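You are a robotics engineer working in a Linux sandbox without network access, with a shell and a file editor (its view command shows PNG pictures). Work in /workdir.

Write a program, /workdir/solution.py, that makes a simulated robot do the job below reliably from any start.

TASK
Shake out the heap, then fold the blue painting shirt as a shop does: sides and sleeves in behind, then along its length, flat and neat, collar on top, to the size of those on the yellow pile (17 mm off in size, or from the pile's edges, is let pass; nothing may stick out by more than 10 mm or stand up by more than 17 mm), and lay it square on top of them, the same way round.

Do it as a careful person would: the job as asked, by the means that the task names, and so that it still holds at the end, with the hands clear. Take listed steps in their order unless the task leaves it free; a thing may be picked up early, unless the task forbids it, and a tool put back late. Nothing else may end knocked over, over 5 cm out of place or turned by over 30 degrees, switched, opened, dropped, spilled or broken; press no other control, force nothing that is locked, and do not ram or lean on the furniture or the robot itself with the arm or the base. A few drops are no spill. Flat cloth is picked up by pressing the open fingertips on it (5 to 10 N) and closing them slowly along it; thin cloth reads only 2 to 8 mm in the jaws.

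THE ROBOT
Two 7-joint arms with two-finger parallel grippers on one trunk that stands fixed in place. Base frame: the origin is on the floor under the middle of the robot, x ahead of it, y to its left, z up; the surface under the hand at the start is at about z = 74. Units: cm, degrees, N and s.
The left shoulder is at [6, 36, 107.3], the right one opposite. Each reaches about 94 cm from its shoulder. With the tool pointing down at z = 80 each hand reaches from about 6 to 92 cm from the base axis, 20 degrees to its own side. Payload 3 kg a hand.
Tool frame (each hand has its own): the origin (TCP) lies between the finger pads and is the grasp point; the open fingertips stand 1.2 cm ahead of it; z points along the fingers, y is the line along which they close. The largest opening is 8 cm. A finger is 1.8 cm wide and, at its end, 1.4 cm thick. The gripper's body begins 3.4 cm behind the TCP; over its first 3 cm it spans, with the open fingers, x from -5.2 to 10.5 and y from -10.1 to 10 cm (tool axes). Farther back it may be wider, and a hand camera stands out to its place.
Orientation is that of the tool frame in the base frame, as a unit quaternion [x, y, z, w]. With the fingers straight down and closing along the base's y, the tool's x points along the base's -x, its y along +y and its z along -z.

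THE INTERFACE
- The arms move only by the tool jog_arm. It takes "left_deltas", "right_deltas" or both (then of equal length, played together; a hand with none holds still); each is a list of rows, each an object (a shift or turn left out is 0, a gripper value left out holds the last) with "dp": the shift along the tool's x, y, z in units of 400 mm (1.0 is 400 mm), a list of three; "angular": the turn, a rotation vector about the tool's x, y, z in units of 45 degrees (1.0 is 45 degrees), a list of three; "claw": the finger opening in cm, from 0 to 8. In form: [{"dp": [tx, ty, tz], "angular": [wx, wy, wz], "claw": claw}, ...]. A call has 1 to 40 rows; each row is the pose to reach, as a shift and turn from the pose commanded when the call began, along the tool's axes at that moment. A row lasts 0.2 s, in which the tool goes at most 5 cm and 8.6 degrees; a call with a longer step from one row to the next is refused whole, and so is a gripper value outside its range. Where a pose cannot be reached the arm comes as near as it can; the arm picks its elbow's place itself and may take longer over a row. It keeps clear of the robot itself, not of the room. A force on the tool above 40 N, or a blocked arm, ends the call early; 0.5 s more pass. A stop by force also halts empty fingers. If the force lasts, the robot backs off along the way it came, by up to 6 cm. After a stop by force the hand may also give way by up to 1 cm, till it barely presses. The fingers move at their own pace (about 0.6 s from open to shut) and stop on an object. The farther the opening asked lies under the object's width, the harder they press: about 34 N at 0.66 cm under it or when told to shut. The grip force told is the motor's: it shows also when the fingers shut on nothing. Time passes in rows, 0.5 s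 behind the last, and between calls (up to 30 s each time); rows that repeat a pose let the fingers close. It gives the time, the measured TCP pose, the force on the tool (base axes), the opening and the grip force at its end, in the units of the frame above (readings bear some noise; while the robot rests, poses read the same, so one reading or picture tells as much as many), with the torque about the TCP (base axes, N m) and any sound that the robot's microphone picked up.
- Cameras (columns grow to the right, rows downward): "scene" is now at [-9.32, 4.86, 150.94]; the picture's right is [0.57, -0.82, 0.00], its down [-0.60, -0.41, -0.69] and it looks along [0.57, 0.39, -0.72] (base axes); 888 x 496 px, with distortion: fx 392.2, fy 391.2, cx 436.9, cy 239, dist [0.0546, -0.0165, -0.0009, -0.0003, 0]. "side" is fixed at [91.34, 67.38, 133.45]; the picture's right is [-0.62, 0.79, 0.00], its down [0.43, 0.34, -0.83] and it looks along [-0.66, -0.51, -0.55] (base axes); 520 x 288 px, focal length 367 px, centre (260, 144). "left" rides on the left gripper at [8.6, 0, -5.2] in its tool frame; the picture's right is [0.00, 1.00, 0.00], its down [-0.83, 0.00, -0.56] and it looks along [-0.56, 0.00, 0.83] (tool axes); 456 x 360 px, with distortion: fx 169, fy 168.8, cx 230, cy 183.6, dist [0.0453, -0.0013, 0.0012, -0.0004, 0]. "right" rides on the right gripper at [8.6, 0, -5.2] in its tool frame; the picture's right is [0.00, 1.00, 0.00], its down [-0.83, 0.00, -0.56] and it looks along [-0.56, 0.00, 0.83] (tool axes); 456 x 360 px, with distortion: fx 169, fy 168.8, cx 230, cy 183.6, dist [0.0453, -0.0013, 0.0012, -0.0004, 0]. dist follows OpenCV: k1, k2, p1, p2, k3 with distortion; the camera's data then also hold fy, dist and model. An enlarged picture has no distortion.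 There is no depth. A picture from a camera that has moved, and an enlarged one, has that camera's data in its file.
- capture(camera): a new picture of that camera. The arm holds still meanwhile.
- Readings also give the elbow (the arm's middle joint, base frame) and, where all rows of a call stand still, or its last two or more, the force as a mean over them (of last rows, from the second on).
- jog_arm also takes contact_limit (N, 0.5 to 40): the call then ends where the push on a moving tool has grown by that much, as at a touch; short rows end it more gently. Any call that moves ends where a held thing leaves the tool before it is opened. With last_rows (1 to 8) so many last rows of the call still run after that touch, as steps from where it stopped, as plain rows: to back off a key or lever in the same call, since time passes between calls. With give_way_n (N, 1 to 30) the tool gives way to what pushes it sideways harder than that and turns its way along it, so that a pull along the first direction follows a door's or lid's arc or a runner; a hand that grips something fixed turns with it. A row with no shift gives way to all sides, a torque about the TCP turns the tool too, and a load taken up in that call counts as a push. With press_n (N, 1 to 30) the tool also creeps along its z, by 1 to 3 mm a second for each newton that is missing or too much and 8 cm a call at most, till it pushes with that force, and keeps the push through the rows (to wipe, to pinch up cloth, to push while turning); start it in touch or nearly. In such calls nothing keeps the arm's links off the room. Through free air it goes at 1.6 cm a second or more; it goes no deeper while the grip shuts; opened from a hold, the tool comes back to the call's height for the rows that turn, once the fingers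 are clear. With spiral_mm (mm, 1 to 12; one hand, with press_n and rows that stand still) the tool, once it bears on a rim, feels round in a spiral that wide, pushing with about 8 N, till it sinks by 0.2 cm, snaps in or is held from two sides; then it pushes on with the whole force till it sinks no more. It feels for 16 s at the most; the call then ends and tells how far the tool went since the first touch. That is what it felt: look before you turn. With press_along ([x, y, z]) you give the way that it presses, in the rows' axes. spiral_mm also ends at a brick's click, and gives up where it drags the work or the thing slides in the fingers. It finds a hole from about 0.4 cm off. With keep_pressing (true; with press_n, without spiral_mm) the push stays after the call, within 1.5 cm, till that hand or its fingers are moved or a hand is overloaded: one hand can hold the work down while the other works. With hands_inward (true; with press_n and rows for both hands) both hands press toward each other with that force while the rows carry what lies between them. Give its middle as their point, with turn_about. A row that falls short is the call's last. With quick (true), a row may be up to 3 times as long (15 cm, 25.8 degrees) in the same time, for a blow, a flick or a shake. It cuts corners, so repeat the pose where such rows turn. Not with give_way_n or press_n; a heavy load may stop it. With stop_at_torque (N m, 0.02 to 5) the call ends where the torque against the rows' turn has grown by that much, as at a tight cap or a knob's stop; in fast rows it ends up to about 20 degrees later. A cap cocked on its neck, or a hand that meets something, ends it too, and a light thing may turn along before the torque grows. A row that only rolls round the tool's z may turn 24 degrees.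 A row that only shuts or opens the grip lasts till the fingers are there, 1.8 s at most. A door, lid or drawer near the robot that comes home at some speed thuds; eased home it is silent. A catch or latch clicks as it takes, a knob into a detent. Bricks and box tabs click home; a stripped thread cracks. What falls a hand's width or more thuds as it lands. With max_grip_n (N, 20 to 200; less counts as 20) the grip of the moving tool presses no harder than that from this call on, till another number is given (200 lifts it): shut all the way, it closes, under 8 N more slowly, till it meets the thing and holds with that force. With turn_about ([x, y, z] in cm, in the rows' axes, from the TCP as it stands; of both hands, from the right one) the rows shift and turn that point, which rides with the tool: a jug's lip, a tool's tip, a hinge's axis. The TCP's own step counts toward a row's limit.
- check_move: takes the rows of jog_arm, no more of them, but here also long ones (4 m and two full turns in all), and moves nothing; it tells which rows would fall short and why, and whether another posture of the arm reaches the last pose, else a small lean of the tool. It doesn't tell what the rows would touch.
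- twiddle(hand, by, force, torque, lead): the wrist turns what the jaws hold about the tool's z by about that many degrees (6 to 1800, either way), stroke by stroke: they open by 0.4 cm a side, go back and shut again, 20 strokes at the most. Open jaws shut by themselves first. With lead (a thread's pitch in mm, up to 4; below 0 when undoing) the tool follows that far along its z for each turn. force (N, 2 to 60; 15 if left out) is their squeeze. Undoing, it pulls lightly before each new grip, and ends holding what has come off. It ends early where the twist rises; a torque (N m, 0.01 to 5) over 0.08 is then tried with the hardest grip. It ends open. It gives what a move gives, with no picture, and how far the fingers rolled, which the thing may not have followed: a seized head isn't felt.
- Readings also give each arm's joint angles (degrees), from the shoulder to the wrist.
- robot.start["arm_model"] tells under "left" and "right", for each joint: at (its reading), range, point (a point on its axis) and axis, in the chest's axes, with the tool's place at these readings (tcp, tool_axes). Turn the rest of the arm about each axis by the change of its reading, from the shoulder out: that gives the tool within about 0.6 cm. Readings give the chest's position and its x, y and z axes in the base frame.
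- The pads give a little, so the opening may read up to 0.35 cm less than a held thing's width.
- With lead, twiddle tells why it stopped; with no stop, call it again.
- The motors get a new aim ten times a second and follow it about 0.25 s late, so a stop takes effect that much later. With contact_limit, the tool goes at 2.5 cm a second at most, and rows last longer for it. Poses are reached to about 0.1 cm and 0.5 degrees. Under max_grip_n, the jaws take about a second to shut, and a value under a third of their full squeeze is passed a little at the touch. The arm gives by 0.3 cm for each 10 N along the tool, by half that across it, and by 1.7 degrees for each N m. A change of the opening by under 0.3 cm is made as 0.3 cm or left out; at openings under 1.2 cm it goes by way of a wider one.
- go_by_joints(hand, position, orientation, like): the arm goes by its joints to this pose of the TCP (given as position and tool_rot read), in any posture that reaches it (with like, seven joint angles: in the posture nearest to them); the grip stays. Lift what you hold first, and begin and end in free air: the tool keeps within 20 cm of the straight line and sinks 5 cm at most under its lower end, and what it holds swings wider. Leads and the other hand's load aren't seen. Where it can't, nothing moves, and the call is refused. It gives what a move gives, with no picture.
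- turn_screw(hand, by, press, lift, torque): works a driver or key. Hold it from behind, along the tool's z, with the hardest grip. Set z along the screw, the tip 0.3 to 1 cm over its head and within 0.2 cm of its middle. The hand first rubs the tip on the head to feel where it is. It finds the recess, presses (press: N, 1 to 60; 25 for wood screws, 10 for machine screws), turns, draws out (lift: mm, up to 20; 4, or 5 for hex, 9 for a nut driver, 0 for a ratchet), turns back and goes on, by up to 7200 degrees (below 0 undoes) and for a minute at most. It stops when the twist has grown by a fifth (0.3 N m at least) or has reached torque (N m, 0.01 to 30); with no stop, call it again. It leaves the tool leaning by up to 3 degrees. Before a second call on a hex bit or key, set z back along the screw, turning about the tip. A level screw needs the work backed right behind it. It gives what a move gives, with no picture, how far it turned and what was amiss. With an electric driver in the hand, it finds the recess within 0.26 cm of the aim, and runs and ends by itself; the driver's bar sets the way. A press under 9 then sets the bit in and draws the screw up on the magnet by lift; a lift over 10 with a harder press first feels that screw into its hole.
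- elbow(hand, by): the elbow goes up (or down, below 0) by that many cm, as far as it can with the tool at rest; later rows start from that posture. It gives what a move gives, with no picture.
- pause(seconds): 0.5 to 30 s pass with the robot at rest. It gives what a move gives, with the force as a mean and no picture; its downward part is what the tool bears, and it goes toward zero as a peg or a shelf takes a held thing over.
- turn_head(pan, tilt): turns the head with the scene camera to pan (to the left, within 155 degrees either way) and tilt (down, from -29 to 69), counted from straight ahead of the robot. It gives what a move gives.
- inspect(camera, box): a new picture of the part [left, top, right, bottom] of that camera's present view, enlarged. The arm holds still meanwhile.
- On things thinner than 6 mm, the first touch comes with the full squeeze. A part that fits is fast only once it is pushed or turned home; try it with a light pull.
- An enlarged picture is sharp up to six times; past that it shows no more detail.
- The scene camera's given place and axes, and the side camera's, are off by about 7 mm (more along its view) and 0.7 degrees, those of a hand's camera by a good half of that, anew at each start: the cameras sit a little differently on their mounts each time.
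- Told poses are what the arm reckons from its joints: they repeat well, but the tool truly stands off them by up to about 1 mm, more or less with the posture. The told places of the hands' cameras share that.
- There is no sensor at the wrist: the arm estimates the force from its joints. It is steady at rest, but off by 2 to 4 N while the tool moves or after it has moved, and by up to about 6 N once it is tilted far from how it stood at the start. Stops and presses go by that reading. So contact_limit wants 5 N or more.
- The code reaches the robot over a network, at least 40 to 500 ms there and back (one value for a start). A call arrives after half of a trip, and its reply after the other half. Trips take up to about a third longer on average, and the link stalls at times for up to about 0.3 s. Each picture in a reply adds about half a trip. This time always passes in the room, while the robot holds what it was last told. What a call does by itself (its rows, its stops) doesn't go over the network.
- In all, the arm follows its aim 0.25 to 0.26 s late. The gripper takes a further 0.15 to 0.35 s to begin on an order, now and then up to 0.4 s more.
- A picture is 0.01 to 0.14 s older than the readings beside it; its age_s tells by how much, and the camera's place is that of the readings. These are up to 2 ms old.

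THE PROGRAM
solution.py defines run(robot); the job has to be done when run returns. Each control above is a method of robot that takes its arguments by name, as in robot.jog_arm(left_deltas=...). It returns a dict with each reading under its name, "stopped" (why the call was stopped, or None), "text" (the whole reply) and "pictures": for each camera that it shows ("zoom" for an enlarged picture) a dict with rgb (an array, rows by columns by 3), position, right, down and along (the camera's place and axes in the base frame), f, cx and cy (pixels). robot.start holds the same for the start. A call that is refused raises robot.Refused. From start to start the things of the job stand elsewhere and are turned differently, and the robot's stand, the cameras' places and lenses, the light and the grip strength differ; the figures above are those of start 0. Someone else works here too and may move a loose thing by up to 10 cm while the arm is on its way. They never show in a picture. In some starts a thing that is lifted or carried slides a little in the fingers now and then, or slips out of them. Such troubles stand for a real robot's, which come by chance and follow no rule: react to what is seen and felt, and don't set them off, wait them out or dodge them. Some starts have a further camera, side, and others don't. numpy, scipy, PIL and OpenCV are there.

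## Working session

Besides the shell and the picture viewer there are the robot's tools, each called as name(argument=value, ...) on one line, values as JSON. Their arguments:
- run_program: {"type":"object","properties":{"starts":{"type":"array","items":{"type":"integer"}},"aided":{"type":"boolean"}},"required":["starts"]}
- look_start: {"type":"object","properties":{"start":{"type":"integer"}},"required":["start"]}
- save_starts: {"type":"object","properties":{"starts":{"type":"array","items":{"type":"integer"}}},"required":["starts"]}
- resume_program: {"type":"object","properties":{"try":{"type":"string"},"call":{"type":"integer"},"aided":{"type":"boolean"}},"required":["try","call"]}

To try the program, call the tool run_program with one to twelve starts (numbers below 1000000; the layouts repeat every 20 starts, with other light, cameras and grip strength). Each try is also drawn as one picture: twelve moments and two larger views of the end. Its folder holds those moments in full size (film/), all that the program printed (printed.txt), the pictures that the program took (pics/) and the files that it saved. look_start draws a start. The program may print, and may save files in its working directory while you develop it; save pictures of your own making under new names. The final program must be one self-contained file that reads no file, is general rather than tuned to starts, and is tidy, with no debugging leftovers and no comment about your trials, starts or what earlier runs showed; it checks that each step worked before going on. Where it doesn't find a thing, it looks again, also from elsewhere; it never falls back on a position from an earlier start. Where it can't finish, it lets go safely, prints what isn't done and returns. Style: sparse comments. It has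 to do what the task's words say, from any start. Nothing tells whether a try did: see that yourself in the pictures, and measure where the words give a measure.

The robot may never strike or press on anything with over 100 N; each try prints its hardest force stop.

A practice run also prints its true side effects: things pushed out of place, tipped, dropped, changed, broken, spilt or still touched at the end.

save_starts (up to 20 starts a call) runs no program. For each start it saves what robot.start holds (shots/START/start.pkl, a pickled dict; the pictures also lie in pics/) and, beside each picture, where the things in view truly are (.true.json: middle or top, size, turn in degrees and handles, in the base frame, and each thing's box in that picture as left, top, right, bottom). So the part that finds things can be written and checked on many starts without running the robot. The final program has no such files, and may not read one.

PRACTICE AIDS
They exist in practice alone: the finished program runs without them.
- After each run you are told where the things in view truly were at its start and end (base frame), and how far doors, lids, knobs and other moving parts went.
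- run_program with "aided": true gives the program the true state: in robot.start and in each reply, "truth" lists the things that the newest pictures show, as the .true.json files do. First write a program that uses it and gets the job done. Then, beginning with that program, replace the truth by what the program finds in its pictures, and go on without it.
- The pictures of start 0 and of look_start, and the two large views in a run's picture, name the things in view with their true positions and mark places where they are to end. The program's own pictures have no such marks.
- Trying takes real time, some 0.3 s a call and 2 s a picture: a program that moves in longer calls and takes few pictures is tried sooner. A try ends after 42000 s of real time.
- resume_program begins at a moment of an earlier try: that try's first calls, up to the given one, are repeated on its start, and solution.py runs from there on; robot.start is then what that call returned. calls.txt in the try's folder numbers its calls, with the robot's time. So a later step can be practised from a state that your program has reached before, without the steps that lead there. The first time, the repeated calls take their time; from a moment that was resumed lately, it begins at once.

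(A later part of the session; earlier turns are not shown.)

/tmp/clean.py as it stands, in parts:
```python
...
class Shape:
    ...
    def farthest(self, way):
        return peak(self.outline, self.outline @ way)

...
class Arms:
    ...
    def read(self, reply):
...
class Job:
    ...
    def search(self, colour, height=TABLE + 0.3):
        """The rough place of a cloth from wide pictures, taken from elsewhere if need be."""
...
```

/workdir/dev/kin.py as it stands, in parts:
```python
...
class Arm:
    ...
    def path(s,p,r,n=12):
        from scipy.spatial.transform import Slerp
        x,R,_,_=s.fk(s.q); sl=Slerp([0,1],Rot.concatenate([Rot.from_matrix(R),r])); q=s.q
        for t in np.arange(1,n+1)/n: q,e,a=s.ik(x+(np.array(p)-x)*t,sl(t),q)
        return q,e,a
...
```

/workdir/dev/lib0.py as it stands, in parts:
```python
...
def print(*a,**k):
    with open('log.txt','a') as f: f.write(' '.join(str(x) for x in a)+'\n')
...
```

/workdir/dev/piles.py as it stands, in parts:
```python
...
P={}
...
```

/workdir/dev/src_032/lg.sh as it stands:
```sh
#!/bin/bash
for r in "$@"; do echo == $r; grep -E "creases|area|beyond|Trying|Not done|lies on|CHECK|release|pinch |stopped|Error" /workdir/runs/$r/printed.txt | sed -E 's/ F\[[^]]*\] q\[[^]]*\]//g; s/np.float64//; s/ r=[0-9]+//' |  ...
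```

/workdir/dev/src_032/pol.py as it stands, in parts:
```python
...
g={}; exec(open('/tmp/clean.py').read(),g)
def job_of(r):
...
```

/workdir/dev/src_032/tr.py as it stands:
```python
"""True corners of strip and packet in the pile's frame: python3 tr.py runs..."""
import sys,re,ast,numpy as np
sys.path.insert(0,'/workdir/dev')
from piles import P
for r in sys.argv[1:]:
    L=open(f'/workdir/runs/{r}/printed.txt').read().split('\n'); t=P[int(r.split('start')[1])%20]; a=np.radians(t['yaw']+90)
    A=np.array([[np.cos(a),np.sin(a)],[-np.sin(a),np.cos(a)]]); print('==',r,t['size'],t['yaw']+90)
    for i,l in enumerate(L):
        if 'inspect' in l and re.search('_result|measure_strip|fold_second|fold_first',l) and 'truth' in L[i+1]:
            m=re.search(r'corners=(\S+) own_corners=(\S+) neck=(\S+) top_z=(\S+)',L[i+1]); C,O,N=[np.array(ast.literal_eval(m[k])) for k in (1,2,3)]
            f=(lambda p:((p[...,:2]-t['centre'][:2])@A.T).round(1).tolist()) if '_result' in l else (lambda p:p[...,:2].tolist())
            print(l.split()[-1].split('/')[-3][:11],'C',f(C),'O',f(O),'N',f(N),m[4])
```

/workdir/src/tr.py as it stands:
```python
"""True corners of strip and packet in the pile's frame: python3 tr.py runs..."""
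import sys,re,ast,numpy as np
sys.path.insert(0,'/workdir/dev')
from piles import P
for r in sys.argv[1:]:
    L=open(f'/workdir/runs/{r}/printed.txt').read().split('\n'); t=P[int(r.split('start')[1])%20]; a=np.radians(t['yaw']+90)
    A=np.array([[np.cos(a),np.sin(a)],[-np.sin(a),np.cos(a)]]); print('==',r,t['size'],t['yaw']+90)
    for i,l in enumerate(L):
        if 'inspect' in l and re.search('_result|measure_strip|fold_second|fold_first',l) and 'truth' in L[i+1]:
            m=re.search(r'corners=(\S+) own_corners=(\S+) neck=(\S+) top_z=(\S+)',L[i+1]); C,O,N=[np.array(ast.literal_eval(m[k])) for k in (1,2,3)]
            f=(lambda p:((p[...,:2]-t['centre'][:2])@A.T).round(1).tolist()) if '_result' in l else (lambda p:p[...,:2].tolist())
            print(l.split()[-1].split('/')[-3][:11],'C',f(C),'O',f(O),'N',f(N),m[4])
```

```bash
cd /workdir; grep -H "beyond" runs/03*/printed.txt | sed 's/runs.//; s/.printed.txt//'; cd src; python3 tr.py 031_start21 031_start26 031_start33 031_start57 030_start20 030_start28 030_start37 030_start38 | grep -vE "fold_|^pat" | cut -c1-140; for d in ../dev/src_03*; do grep -H "^SPREAD" $d/a_head.py; done; ls /workdir/runs/032_start27; tail -5 /workdir/runs/032_start27/*.txt | cut -c1-300
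```

```text
030_start20:   beyond [-0.   0.   0.3  1. ]
030_start20:   beyond [ 0.1 -0.   0.1  0.9]
030_start20:   beyond [0.2 0.4 0.1 0.5]
030_start28:   beyond [-0.6 -0.1  0.9  1.7]
030_start28:   beyond [-0.6  0.1  0.8  1.1]
030_start28:   beyond [-0.6  0.2  0.9  1.1]
030_start38:   beyond [-0.2 -0.3  0.5  1.5]
030_start38:   beyond [-0.  -0.1  0.4  1.3]
030_start38:   beyond [-0.2  0.2  0.5  1. ]
031_start21:   beyond [-0.1  1.   0.1  0.3]
031_start21:   beyond [-0.1  1.2  0.2  0.1]
031_start21:   beyond [-0.1  1.5  0.2 -0.2]
031_start26:   beyond [-0.2 -0.   0.1  0.3]
031_start26:   beyond [-0.2  0.5  0.3 -0.1]
031_start33:   beyond [0.1 0.5 0.2 0.6]
031_start33:   beyond [0.5 0.9 0.2 0.7]
031_start33:   beyond [0.4 0.9 0.3 0.7]
032_start27:   beyond [[-0.1, -0.1], [-0.1, -0.5]] step 0.2
032_start27:   beyond [[0.1, 0.1], [-0.2, -0.6]] step 0.3
032_start27:   beyond [[0.1, 0.3], [-0.2, -0.6]] step 0.3
032_start27:   beyond: accepted
032_start27:   beyond [[-0.5, -1.1], [0.0, -0.1]] step 0.3
032_start27:   beyond [[-0.3, -0.8], [-0.1, -0.2]] step 0.4
032_start27:   beyond [[-0.2, -0.7], [-0.2, -0.4]] step 0.2
032_start27:   beyond: accepted
032_start77:   beyond [[0.1, -0.8], [-0.5, -0.3]] step 0.2
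032_start77:   beyond [[0.4, -0.5], [-0.6, -0.7]] step 0.2
032_start77:   beyond [[0.4, -0.4], [-0.6, -0.7]] step 0.2
032_start77:   beyond: accepted
== 031_start21 [18.9, 22.9, 2.1] 4.0
measure_str C [[38.9, 39.3], [37.8, 22.3], [79.6, 22.0], [78.7, 39.6]] O [[38.2, 34.1], [38.8, 27.1], [70.6, 35.4], [72.3, 26.5]] N [79.5, 3
see_result C [[-12.7, -8.2], [8.1, -12.1], [10.2, 7.4], [-10.9, 8.0]] O [[7.3, 4.1], [3.6, -5.7], [2.8, 1.0], [4.1, -4.5]] N [9.7, -2.3] 81.
see_result C [[-12.8, -8.1], [7.6, -12.3], [9.9, 7.8], [-10.8, 8.8]] O [[7.4, 4.5], [3.7, -5.5], [2.8, 1.2], [4.3, -4.3]] N [9.8, -2.0] 80.8
see_result C [[-13.0, -7.6], [7.6, -12.1], [10.0, 8.0], [-10.7, 9.4]] O [[7.5, 4.9], [3.8, -5.3], [2.9, 1.5], [4.4, -4.0]] N [9.9, -1.7] 80.
== 031_start26 [18.9, 22.9, 2.1] -11.0
measure_str C [[37.9, 36.3], [38.0, 21.0], [80.1, 22.8], [78.5, 38.7]] O [[38.1, 31.5], [38.7, 25.4], [70.7, 37.2], [73.0, 23.7]] N [79.3, 3
see_result C [[-10.5, -8.0], [9.9, -8.8], [10.4, 8.8], [-10.1, 7.5]] O [[5.1, 4.6], [6.2, -3.6], [4.0, 1.5], [6.4, -4.1]] N [10.1, 0.1] 82.6
see_result C [[-11.1, -7.5], [8.7, -9.1], [10.1, 9.2], [-10.5, 8.6]] O [[4.9, 5.0], [6.3, -3.2], [3.7, 1.9], [6.4, -3.9]] N [10.2, 0.5] 81.7
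== 031_start33 [18.9, 22.9, 2.1] -27.0
measure_str C [[38.4, 40.0], [38.6, 23.2], [79.2, 23.6], [79.1, 39.3]] O [[37.8, 34.1], [38.6, 30.2], [70.6, 37.5], [70.4, 25.4]] N [78.9, 3
see_result C [[-10.2, -7.8], [11.0, -7.1], [9.6, 10.5], [-10.1, 7.7]] O [[5.5, 5.6], [5.4, -7.1], [2.9, 1.2], [5.8, -4.0]] N [10.5, 0.9] 82.
see_result C [[-10.6, -7.6], [11.5, -6.4], [9.6, 10.9], [-10.6, 8.3]] O [[5.8, 5.9], [6.1, -7.3], [2.9, 1.2], [6.5, -3.9]] N [11.2, 1.4] 81.
see_result C [[-10.8, -7.5], [11.5, -6.3], [10.5, 10.2], [-10.7, 8.6]] O [[6.0, 6.1], [6.4, -7.2], [2.8, 1.3], [6.6, -3.8]] N [11.2, 1.6] 81
== 031_start57 [18.9, 22.9, 2.1] 23.0
== 030_start20 [18.9, 22.9, 2.1] 23.0
measure_str C [[36.7, 39.0], [39.4, 23.4], [79.8, 27.1], [78.6, 42.8]] O [[37.9, 35.4], [38.8, 29.9], [70.2, 40.2], [70.9, 30.2]] N [78.6, 3
see_result C [[-10.9, 7.1], [-10.4, -9.1], [10.1, -9.1], [9.9, 8.7]] O [[4.8, 4.4], [5.8, -4.1], [4.3, 2.3], [6.4, -3.5]] N [10.0, 0.4] 82.2
see_result C [[-11.1, 7.6], [-10.9, -8.7], [9.5, -9.7], [10.6, 9.0]] O [[5.0, 4.7], [6.3, -3.9], [4.5, 2.6], [6.5, -3.4]] N [10.5, 0.6] 81.1
see_result C [[-11.0, 7.8], [-11.0, -8.6], [9.6, -9.5], [10.6, 9.2]] O [[5.0, 4.9], [6.3, -3.9], [4.5, 2.7], [6.5, -3.3]] N [10.5, 0.7] 80.9
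== 030_start28 [18.9, 22.9, 2.1] -17.0
measure_str C [[37.4, 40.7], [38.2, 24.2], [80.2, 25.8], [78.1, 43.0]] O [[38.0, 35.4], [39.1, 29.0], [71.9, 39.8], [72.3, 27.4]] N [79.5, 3
see_result C [[-11.9, -9.2], [8.0, -11.1], [8.2, 9.2], [-11.0, 7.5]] O [[7.6, 4.2], [4.4, -6.8], [4.9, 2.9], [5.2, -3.8]] N [9.6, -1.3] 82.1
see_result C [[-12.1, -9.0], [9.0, -10.5], [8.1, 9.8], [-11.0, 8.0]] O [[7.6, 4.5], [5.2, -6.7], [5.1, 3.1], [5.5, -3.6]] N [9.8, -0.7] 81.2
see_result C [[-12.1, -8.9], [9.0, -10.4], [8.0, 10.1], [-11.3, 8.2]] O [[7.6, 4.7], [5.3, -6.4], [5.1, 3.2], [5.6, -3.5]] N [9.8, -0.6] 81.
== 030_start37 [18.9, 22.9, 2.1] 23.0
== 030_start38 [18.9, 22.9, 2.1] -11.0
measure_str C [[37.5, 38.2], [40.1, 20.9], [79.8, 24.2], [79.3, 40.4]] O [[37.9, 32.4], [39.1, 25.4], [71.4, 35.4], [72.0, 25.9]] N [79.5, 3
see_result C [[-11.3, -7.2], [8.9, -10.7], [8.8, 9.8], [-10.9, 8.0]] O [[7.5, 3.7], [6.2, -6.2], [5.3, 0.7], [4.8, -5.4]] N [10.1, 0.1] 81.8
see_result C [[-10.5, -8.6], [8.6, -10.5], [8.9, 10.0], [-11.0, 8.4]] O [[7.5, 3.7], [6.2, -6.4], [5.3, 0.7], [4.6, -5.5]] N [10.2, 0.1] 81.
see_result C [[-10.5, -8.6], [8.6, -10.2], [8.7, 10.2], [-11.1, 8.4]] O [[7.7, 3.9], [6.2, -6.0], [5.3, 0.9], [4.7, -5.3]] N [10.3, 0.5] 81.
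../dev/src_030/a_head.py:SPREAD = 1.9  # by this much the folded strip widens when it is lifted and laid again
../dev/src_031/a_head.py:SPREAD = 2.2  # by this much the folded strip widens when it is lifted and laid again
../dev/src_032/a_head.py:SPREAD = 2.3  # by this much the folded strip widens when it is lifted and laid again
calls.txt
film
film.png
pics
printed.txt
solution.pytail: option used in invalid context -- 5
```

```bash
cd /workdir/runs; ls 031_start21/pics | head -8; ls 031_start21/pics | wc -l; cd /workdir/src; cat > t15.py <<'E'
from pol import *
from piles import P as PL
for r in sys.argv[1:]:
    j,E,pic=job_of(r); t=PL[int(r.split('start')[1])%20]; print(r,'true',t['centre'][:2],t['yaw']+90,'err',j.camera_error.round(2))
    for e in E:
        if 'see_pile/look' in e[1]:
            p=g['Pile'](g['find_cloth'](pic(e[0]),'yellow',j.front,76.2),78.2); print('  ',e[3],p.centre.round(1),round(p.facing,1),round(p.length,1),round(p.width,1))
E
python3 t15.py 031_start21 031_start26 031_start33 031_start57 032_start27 032_start40 032_start48 032_start77
```

```text
000_left.json
000_left.png
000_right.json
000_right.png
000_scene.json
000_scene.png
000_side.json
000_side.png
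52
031_start21 true [68.3, 8.8] 4.0 err [-0.29 -0.16]
   t=19.8 [68.2  8.7] 3.3 22.7 19.0
   t=241.7 [67.2  7.2] -2.9 22.6 19.1
031_start26 true [51.2, 1.7] -11.0 err [ 0.21 -0.37]
   t=21.5 [51.   1.6] -11.7 22.6 18.9
   t=257.6 [51.1  1.6] -11.2 22.6 18.8
031_start33 true [66.2, 7.1] -27.0 err [-0.05  0.77]
   t=18.7 [66.3  7.2] -26.8 22.9 19.1
   t=227.0 [66.3  7.3] -26.7 22.9 19.1
031_start57 true [62.8, 8.9] 23.0 err [0.25 0.18]
   t=20.8 [62.6  8.8] 22.6 23.1 19.5
032_start27 true [61.8, -0.9] 6.0 err [-0.03 -0.34]
   t=22.8 [61.5 -0.9] 5.6 22.3 18.7
   t=259.7 [61.5 -0.9] 6.1 22.3 18.8
   t=716.8 [61.5 -0.9] 6.0 22.3 18.8
032_start40 true [59.2, 10.1] 23.0 err [-0.36 -0.16]
   t=18.2 [59.1 10.1] 23.0 22.9 19.2
   t=226.6 [59.1 10.1] 23.2 22.9 19.1
032_start48 true [58.3, 9.6] -17.0 err [0.55 0.27]
   t=20.4 [58.2  9.9] -17.1 22.6 19.2
   t=241.8 [58.2  9.9] -17.0 22.6 19.4
032_start77 true [62.8, 8.9] 23.0 err [0.25 0.15]
   t=22.9 [62.7  9.1] 22.4 22.2 19.0
   t=252.0 [62.7  9.1] 22.3 22.3 19.0
```

```bash
cd /workdir/src; cat > t16.py <<'E'
from pol import *
r=sys.argv[1]; j,E,pic=job_of(r)
for e in E:
    if 'inspect' in e[1]:
        y=g['find_cloth'](pic(e[0]),'yellow',j.front,76.2,least=25)
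        if y: print(e[0],e[3],e[1][:50],y.farthest(g['unit'](135)).round(1),y.farthest(g['unit'](45)).round(1))
E
python3 t16.py 031_start21; sed -E 's/ r=[0-9]+//; s/ q\[[^]]*\]//g' ../runs/031_start21/printed.txt | grep -E "^#" | cut -c1-170 | head -60
```

```text
5 t=8.1 inspect left survey/look [58.1 18.1] [76.6 18.9]
9 t=15.6 inspect left survey/look [58.1 18.2] [76.4 18.9]
13 t=19.8 inspect left survey/see_pile/look [57.5 16.2] [77.  17.9]
18 t=31.8 inspect left see_shirt/look [58.3 18.3] [76.8 18.8]
32 t=63.8 inspect left see_shirt/look [58.3 18.4] [76.9 18.9]
48 t=100.8 inspect left see_shirt/look [58.2 18.3] [76.7 19. ]
61 t=135.2 inspect left see_shirt/look [58.2 18.1] [76.8 18.8]
72 t=174.3 inspect left see_shirt/look [58.2 18.1] [76.8 18.8]
81 t=197.8 inspect left see_shirt/look [58.3 18.2] [76.8 18.7]
84 t=199.8 inspect left fold_first_side/see_shirt/look [58.2 18.1] [76.7 18.8]
93 t=220.7 inspect left fold_second_side/see_shirt/look [58.1 17.4] [76.7 16.6]
101 t=241.7 inspect left lay_on_pile/see_pile/look [57.2 15.5] [77.  15.6]
103 t=244.9 inspect left lay_on_pile/measure_strip/see_shirt/l [58.  17.1] [76.8 16.3]
#1 t=1.3 turn_head | l [42.5,49.8,110.9] w8.01 F[0,0,0] | r [57.0,2.0,108.3] w8.01 F[0,0,0] 
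#2 t=6.3 survey/look | l [48.9,43.7,113.6] w8.01 F[0,-1,-1] | r [59.6,-23.3,101.7] w8.01 F[0,1,3] 
#3 t=8.1 survey/look | l [50.5,41.9,114.2] w8.01 F[-1,2,0] | r [60.0,-28.0,100.0] w8.01 F[0,2,0] 
#5 t=13.4 survey/look | l [60.0,42.0,114.3] w8.01 F[1,-2,0] | r [60.0,-28.0,100.0] w8.01 F[-1,0,-1] 
#6 t=15.6 survey/look | l [63.4,42.0,114.3] w8.01 F[-1,-2,1] | r [60.0,-28.0,100.0] w8.01 F[0,-1,0] 
#9 t=19.8 survey/see_pile/look | l [70.8,11.6,102.3] w8.01 F[0,-1,1] | r [60.0,-28.0,100.0] w8.01 F[-1,0,0] 
#11 t=21.9 survey/see_pile/feel_height | l [68.0,8.6,85.3] w2.99 F[0,-1,2] | r [60.0,-28.0,100.0] w8.01 F[-2,0,0] 
#12 t=27.4 survey/see_pile/feel_height | l [68.0,8.6,79.1] w3.02 F[-1,-2,2] | r [60.0,-28.0,100.0] w8.01 F[0,1,0] stopped in row 23 (left hand): the force on the tool cha
#13 t=31.8 see_shirt/look | l [66.6,41.9,114.3] w8.01 F[0,-1,1] | r [60.0,-28.0,100.0] w8.01 F[0,1,1] 
#16 t=36.8 trail/descend | l [62.4,30.5,77.0] w3.56 F[0,0,2] | r [60.0,-28.0,100.0] w8.01 F[1,0,2] 
#17 t=45.0 trail/pinch | l [62.4,30.6,75.6] w0.29 F[0,0,9] | r [60.0,-28.0,100.0] w8.01 F[1,0,1] 
#18 t=49.2 trail | l [57.7,72.2,130.8] w0.26 F[0,-2,0] | r [60.0,-28.0,100.0] w8.01 F[0,0,1] 
#19 t=53.4 trail/shake | l [57.8,72.2,130.7] w0.26 F[0,-3,-1] | r [60.0,-28.0,100.0] w8.01 F[-1,0,0] 
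#20 t=58.5 trail | l [42.0,22.9,77.4] w0.26 F[0,1,0] | r [60.0,-28.0,100.0] w8.01 F[-2,-2,1] 
#21 t=60.8 trail/release | l [42.0,23.0,85.4] w3.95 F[-1,-1,1] | r [60.0,-28.0,100.0] w8.01 F[-1,1,2] 
#22 t=63.8 see_shirt/look | l [66.6,42.2,114.1] w7.96 F[0,-2,1] | r [60.0,-28.0,100.0] w8.01 F[-1,-2,2] 
#25 t=70.5 spread/descend | l [52.5,66.4,76.2] w3.54 F[1,-1,1] | r [41.1,22.6,76.3] w3.48 F[-2,0,1] 
#26 t=78.4 spread/pinch | l [52.6,66.4,75.4] w0.34 F[0,-2,9] | r [41.2,22.8,75.7] w0.34 F[0,2,9] 
#27 t=84.1 spread | l [68.2,63.2,117.7] w0.31 F[1,-1,-1] | r [60.4,19.0,117.7] w0.31 F[2,1,1] 
#28 t=86.9 spread/pull_taut | l [69.2,68.1,117.7] w0.34 F[-2,-4,0] | r [60.4,19.0,117.7] w0.31 F[0,4,1] 
#29 t=89.3 spread/shake | l [69.1,68.1,117.7] w0.34 F[0,-4,1] | r [60.4,19.0,117.8] w0.31 F[-1,4,-1] 
#30 t=94.5 spread | l [40.2,69.1,77.3] w0.31 F[1,-1,1] | r [40.1,22.8,77.3] w0.31 F[-1,1,3] 
#31 t=96.9 spread/release | l [40.4,69.1,85.2] w4.03 F[2,-2,0] | r [40.2,22.8,85.2] w4.00 F[-1,2,-1] 
#32 t=100.8 see_shirt/look | l [66.3,41.9,114.3] w8.01 F[-1,0,1] | r [59.6,-28.1,100.1] w8.01 F[-1,0,1] 
#35 t=107.6 lay_by_shoulders/descend | l [66.4,43.4,76.2] w4.00 F[0,-2,-1] | r [53.0,27.8,76.4] w4.00 F[1,1,0] 
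#36 t=115.2 lay_by_shoulders/pinch | l [66.4,43.3,75.5] w0.31 F[-1,0,8] | r [53.0,28.0,75.6] w0.39 F[-1,0,11] 
#37 t=118.7 lay_by_shoulders | l [57.2,49.0,121.9] w0.26 F[0,-1,0] | r [54.0,28.2,122.1] w0.36 F[0,0,0] 
#38 t=120.8 lay_by_shoulders/shake | l [57.3,48.9,121.9] w0.26 F[-1,-1,1] | r [53.9,28.2,122.1] w0.36 F[0,1,-1] 
#39 t=128.3 lay_by_shoulders | l [61.7,47.2,77.2] w0.26 F[0,-2,0] | r [61.6,26.2,78.4] w0.36 F[-1,2,-1] 
#40 t=130.9 lay_by_shoulders/release | l [61.8,47.2,82.2] w3.98 F[-1,-2,0] | r [61.7,26.1,83.6] w3.98 F[0,1,1] 
#41 t=135.2 see_shirt/look | l [66.3,38.0,114.3] w7.98 F[0,-2,1] | r [59.9,-28.1,99.7] w7.98 F[0,0,0] 
#44 t=141.6 lay_by_shoulders/descend | l [62.2,46.3,76.3] w3.98 F[0,-2,1] | r [60.1,23.7,76.2] w3.98 F[-1,-1,1] 
#45 t=154.8 lay_by_shoulders/pinch | l [62.3,46.2,75.5] w0.29 F[0,0,9] | r [60.2,24.0,75.6] w0.29 F[-2,0,9] 
#46 t=158.0 lay_by_shoulders | l [57.5,49.1,121.9] w0.29 F[1,-1,0] | r [54.2,26.2,121.9] w0.29 F[0,0,-2] 
#47 t=160.3 lay_by_shoulders/shake | l [57.5,49.1,121.8] w0.29 F[-1,-1,0] | r [54.2,26.2,122.0] w0.29 F[-1,2,1] 
#48 t=166.4 lay_by_shoulders | l [62.1,47.5,77.1] w0.29 F[0,-1,2] | r [59.4,24.5,77.1] w0.29 F[0,0,2] 
#49 t=169.0 lay_by_shoulders/release | l [62.1,47.4,82.2] w3.98 F[0,-1,0] | r [59.4,24.4,82.1] w3.98 F[-2,1,2] 
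#50 t=174.3 see_shirt/look | l [66.4,38.1,114.3] w7.98 F[-1,-2,1] | r [60.0,-27.9,100.1] w7.98 F[1,2,0] 
#53 t=180.2 tug/descend | l [62.9,35.7,76.2] w3.98 F[0,-1,1] | r [60.0,-27.8,100.1] w7.98 F[1,0,1] 
#54 t=188.0 tug/pinch | l [63.1,35.7,75.4] w0.31 F[0,-2,8] | r [60.0,-27.8,100.1] w7.98 F[0,0,1] 
#55 t=190.6 tug | l [78.8,36.0,75.5] w0.26 F[1,0,3] | r [60.0,-27.8,100.1] w7.98 F[0,0,1] 
#56 t=192.8 tug/release | l [78.9,36.0,81.4] w3.98 F[1,-1,-1] | r [60.0,-27.8,100.1] w7.98 F[0,0,1] 
#57 t=197.8 see_shirt/look | l [66.4,37.9,114.3] w7.98 F[1,-2,0] | r [59.9,-28.2,100.0] w7.98 F[-1,2,1] 
#59 t=199.8 fold_first_side/see_shirt/look | l [66.5,38.0,114.3] w7.98 F[0,-1,0] | r [60.0,-28.0,100.0] w7.98 F[0,2,1] 
#62 t=206.2 fold_first_side/fold_behind/descend | l [77.5,28.0,76.2] w3.98 F[1,-1,0] | r [39.2,30.7,76.2] w4.99 F[0,0,1] 
#63 t=209.0 fold_first_side/fold_behind/pinch | l [77.8,29.5,75.4] w0.42 F[1,-4,10] | r [39.5,33.0,75.5] w0.39 F[0,-2,7] 
#64 t=214.2 fold_first_side/fold_behind | l [76.7,22.6,75.8] w0.42 F[1,-1,1] | r [38.3,22.9,76.2] w0.39 F[0,-1,0] 
#65 t=217.2 fold_first_side/fold_behind/release | l [76.8,20.1,83.7] w3.51 F[0,-2,1] | r [38.2,20.2,84.1] w3.48 F[0,1,0] 
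#66 t=220.7 fold_second_side/see_shirt/look | l [66.4,32.6,114.3] w7.98 F[-1,-1,2] | r [59.9,-28.2,100.0] w8.01 F[0,1,0] 
#69 t=228.1 fold_second_side/fold_behind/descend | l [76.8,38.1,76.2] w3.98 F[0,0,0] | r [37.5,37.7,76.1] w4.99 F[0,1,2] 
#70 t=230.8 fold_second_side/fold_behind/pinch | l [77.0,36.5,75.5] w0.34 F[-1,1,8] | r [37.8,35.8,75.6] w0.49 F[1,3,11] 
#71 t=235.0 fold_second_side/fold_behind | l [77.3,37.3,75.8] w0.34 F[0,0,1] | r [37.9,36.2,75.9] w0.47 F[0,-1,2] 
#72 t=237.6 fold_second_side/fold_behind/release | l [77.2,40.0,83.8] w3.56 F[0,-2,1] | r [37.9,38.8,84.0] w3.48 F[1,-1,-1] 
#73 t=241.7 lay_on_pile/see_pile/look | l [70.4,10.4,102.2] w7.96 F[0,1,0] | r [60.2,-27.9,99.9] w7.96 F[-2,2,1] 
#75 t=244.9 lay_on_pile/measure_strip/see_shirt/look | l [64.0,29.6,114.2] w7.96 F[0,-1,1] | r [60.0,-28.0,99.9] w7.96 F[-1,0,1] 
#78 t=251.2 lay_on_pile/descend | l [57.8,34.8,76.4] w7.15 F[0,-1,1] | r [57.6,25.0,76.2] w7.15 F[0,1,4] 
#79 t=260.2 lay_on_pile/pinch | l [57.9,34.4,75.8] w0.65 F[-1,0,11] | r [57.7,25.2,75.8] w0.73 F[0,1,10] 
#80 t=265.0 lay_on_pile | l [78.4,11.0,104.1] w0.62 F[1,-2,0] | r [78.0,1.5,104.0] w0.68 F[2,1,1] 
#82 t=270.1 lay_on_pile | l [58.7,12.4,81.0] w0.62 F[1,-1,0] | r [58.0,2.6,81.0] w0.68 F[0,2,1] 
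#84 t=273.1 lay_on_pile | l [54.7,12.8,89.9] w3.04 F[1,-2,0] | r [54.0,2.7,90.0] w2.99 F[-1,2,0] 
```

```bash
cd /workdir/src; cat > t17.py <<'E'
import glob,re,sys,numpy as np
sys.path.insert(0,'/workdir/dev')
from piles import P
for f in sorted(glob.glob('/workdir/runs/0[23]*/printed.txt')):
    m=re.search(r'pile \[ *(\S+) +(\S+) *\] (\S+)',open(f).read())
    if m:
        k=int(f.split('start')[1].split('/')[0])%20; t=P[k]
        print(f.split('/')[-2],k,np.round([float(m[1])-t['centre'][0],float(m[2])-t['centre'][1],float(m[3])-t['yaw']-90],1))
E
python3 t17.py;  sed -E 's/ r=[0-9]+//; s/ q\[[^]]*\]//g' ../runs/030_start28/printed.txt | grep -E "^#" | cut -c1-150 | tail -42
```

```text
022_start9 9 [ 0.1  0.1 -0.3]
023_start0 0 [-0.1  0.1  0.2]
023_start1 1 [ 0.  -0.  -1.2]
023_start2 2 [-0.3  0.  -0.3]
023_start4 4 [-0.1  0.2 -0.2]
024_start0 0 [-0.1  0.1  0.3]
024_start1 1 [ 0.  -0.  -1.3]
024_start13 13 [-0.1  0.1  0.4]
024_start6 6 [-0.2  0.   0.5]
025_start12 12 [-0.2  0.1  0.2]
025_start14 14 [-0.2  0.1 -0.6]
025_start15 15 [-0.2  0.   0.2]
025_start17 17 [-0.1 -0.1 -0.7]
026_start16 16 [-0.1  0.1 -0.1]
028_start0 0 [-0.1  0.1  0.3]
028_start18 18 [-0.   0.3  0.3]
028_start19 19 [-0.1  0.2 -0.4]
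028_start3 3 [-0.2 -0.  -0.2]
030_start20 0 [-0.2  0.   0. ]
030_start28 8 [-0.1  0.2  0.6]
030_start37 17 [-0.4 -0.   0.2]
030_start38 18 [-0.2  0.1  0.6]
031_start21 1 [-1.1 -1.7 -7. ]
031_start26 6 [-0.1 -0.1 -0.1]
031_start33 13 [0.1 0.1 0.4]
031_start57 17 [-0.2 -0.1 -0.5]
032_start27 7 [-0.2  0.   0.1]
032_start40 0 [-0.1 -0.   0.1]
032_start48 8 [-0.1  0.3  0.2]
032_start77 17 [-0.1  0.2 -0.4]
#43 t=137.0 see_shirt/look | l [66.4,37.8,114.2] w7.97 F[-1,0,0] | r [60.2,-28.1,100.0] w7.95 F[0,1,0] 
#46 t=143.6 lay_by_shoulders/descend | l [59.0,48.8,76.4] w3.98 F[-1,1,1] | r [57.9,24.2,76.2] w3.95 F[1,0,1] 
#47 t=154.9 lay_by_shoulders/pinch | l [59.0,48.7,75.5] w0.26 F[0,2,9] | r [57.9,24.4,75.7] w0.41 F[-2,2,9] 
#48 t=157.9 lay_by_shoulders | l [57.3,49.1,122.0] w0.26 F[0,1,0] | r [53.9,24.8,122.0] w0.40 F[2,0,0] 
#49 t=159.9 lay_by_shoulders/shake | l [57.3,49.1,122.0] w0.26 F[-1,1,-1] | r [53.7,24.8,121.9] w0.40 F[0,1,0] 
#51 t=166.2 lay_by_shoulders | l [68.6,49.0,77.2] w0.26 F[0,1,-1] | r [65.4,24.8,79.6] w0.40 F[0,-1,0] 
#52 t=167.8 lay_by_shoulders/release | l [68.6,49.0,82.1] w3.96 F[-1,0,-1] | r [65.5,24.8,84.8] w4.00 F[1,0,0] 
#53 t=172.9 see_shirt/look | l [66.4,38.2,114.2] w7.96 F[0,1,0] | r [60.1,-28.0,100.1] w8.00 F[0,-1,0] 
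#54 t=176.1 go_by_joints | l [66.4,38.0,114.3] w7.96 F[-2,2,0] | r [60.1,-28.0,100.1] w8.00 F[1,0,0] 
#57 t=180.8 tug/descend | l [69.7,36.2,76.2] w3.96 F[0,1,1] | r [60.1,-28.0,100.1] w8.00 F[2,0,2] 
#58 t=188.2 tug/pinch | l [69.8,36.2,75.5] w0.28 F[-2,0,9] | r [60.0,-28.0,100.1] w8.00 F[3,0,2] 
#59 t=189.7 tug | l [78.5,36.3,75.5] w0.26 F[-1,0,1] | r [60.1,-28.0,100.1] w8.00 F[3,0,2] 
#60 t=191.7 tug/release | l [78.5,36.3,81.4] w3.96 F[-1,2,-1] | r [60.1,-28.0,100.1] w8.00 F[2,1,1] 
#61 t=196.4 see_shirt/look | l [66.6,37.9,114.3] w7.96 F[-1,1,-1] | r [60.0,-28.1,100.0] w8.00 F[2,-1,1] 
#63 t=198.1 fold_first_side/see_shirt/look | l [66.4,38.0,114.2] w7.96 F[-2,1,0] | r [60.0,-28.0,100.0] w8.00 F[1,-1,1] 
#66 t=203.5 fold_first_side/fold_behind/descend | l [78.0,27.7,76.3] w3.96 F[1,2,0] | r [38.6,30.9,76.4] w5.00 F[-1,0,1] 
#67 t=206.1 fold_first_side/fold_behind/pinch | l [78.3,29.2,75.5] w0.39 F[0,-3,10] | r [39.0,33.1,75.6] w0.39 F[2,-4,10] 
#68 t=211.1 fold_first_side/fold_behind | l [77.8,26.4,75.9] w0.37 F[1,2,2] | r [38.5,25.2,76.1] w0.37 F[2,-1,2] 
#69 t=213.0 fold_first_side/fold_behind/release | l [77.9,23.7,83.8] w3.46 F[0,2,-1] | r [38.6,22.4,84.0] w3.46 F[0,0,-1] 
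#70 t=217.1 fold_second_side/see_shirt/look | l [66.2,35.7,114.4] w8.00 F[-1,0,-2] | r [60.1,-27.9,99.8] w7.97 F[1,0,1] 
#73 t=223.5 fold_second_side/fold_behind/descend | l [76.9,41.4,76.2] w4.00 F[0,1,1] | r [36.9,40.1,76.2] w4.98 F[2,0,0] 
#74 t=226.3 fold_second_side/fold_behind/pinch | l [77.2,39.8,75.5] w0.36 F[1,4,10] | r [37.4,38.3,75.6] w0.33 F[0,1,11] 
#75 t=230.3 fold_second_side/fold_behind | l [77.0,40.4,75.9] w0.35 F[1,1,1] | r [37.4,38.7,75.8] w0.32 F[2,0,1] 
#76 t=232.4 fold_second_side/fold_behind/release | l [77.0,43.0,83.8] w3.45 F[0,0,0] | r [37.4,41.3,83.7] w3.52 F[1,0,0] 
#77 t=236.6 lay_on_pile/see_pile/look | l [64.7,9.7,102.3] w7.97 F[-2,2,-1] | r [60.2,-27.9,100.0] w7.97 F[0,0,0] 
#79 t=239.2 lay_on_pile/measure_strip/see_shirt/look | l [64.6,32.4,114.2] w7.97 F[-2,1,-2] | r [60.1,-28.0,99.9] w7.97 F[1,-1,1] 
#82 t=245.2 lay_on_pile/descend | l [57.7,37.6,76.4] w7.17 F[0,0,-1] | r [58.5,26.1,76.2] w7.17 F[1,0,0] 
#83 t=253.8 lay_on_pile/pinch | l [57.9,37.1,75.9] w0.70 F[0,0,11] | r [58.6,26.4,75.7] w0.72 F[-1,-1,10] 
#84 t=257.9 lay_on_pile | l [70.0,9.9,104.2] w0.67 F[-1,0,0] | r [66.4,-0.8,104.3] w0.70 F[2,0,0] 
#86 t=263.4 lay_on_pile | l [50.9,16.3,81.2] w0.67 F[1,-1,0] | r [47.5,5.5,81.3] w0.70 F[0,0,0] 
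#88 t=265.8 lay_on_pile | l [47.2,17.7,90.1] w2.97 F[-1,0,-1] | r [43.6,6.9,90.2] w3.00 F[0,1,-1] 
#90 t=271.8 square_up/see_result/see_result/look | l [64.6,9.7,102.3] w8.00 F[-1,0,1] | r [60.0,-28.1,100.0] w8.00 F[1,1,1] 
#92 t=279.6 square_up/nudge | l [58.7,-3.4,85.3] w3.00 F[-1,1,0] | r [60.0,-28.2,100.0] w8.00 F[1,1,0] 
#93 t=289.0 square_up/pat | l [54.8,5.2,84.2] w3.00 F[0,1,-1] | r [60.0,-28.1,100.0] w8.00 F[2,0,-1] 
#94 t=291.1 square_up/pat | l [62.5,3.1,84.2] w3.00 F[0,1,0] | r [60.0,-28.2,100.0] w8.00 F[2,0,2] 
#95 t=294.0 square_up/see_result/see_result/look | l [64.6,9.7,102.2] w7.99 F[-2,0,0] | r [60.0,-28.0,100.0] w8.00 F[2,0,2] 
#97 t=301.1 square_up/nudge | l [59.0,-3.4,85.3] w3.02 F[0,2,0] | r [60.0,-28.0,100.0] w8.00 F[1,2,1] 
#98 t=310.0 square_up/pat | l [54.7,5.1,84.1] w3.02 F[0,0,0] | r [60.0,-28.0,100.0] w8.00 F[2,1,0] 
#99 t=312.1 square_up/pat | l [62.5,3.0,84.2] w3.02 F[0,1,-1] | r [60.0,-28.0,100.0] w8.00 F[2,1,0] 
#100 t=314.3 square_up/see_result/see_result/look | l [64.6,9.8,102.3] w8.00 F[-2,0,-1] | r [60.0,-28.0,100.0] w8.00 F[2,1,0] 
#102 t=316.1 stereo | l [66.2,3.7,102.7] w8.00 F[-2,0,0] | r [60.0,-28.1,100.0] w8.00 F[0,0,1] 
#104 t=318.3 stereo | l [66.2,15.6,102.8] w8.00 F[-1,2,0] | r [60.0,-28.0,100.0] w8.00 F[1,1,2] 
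```

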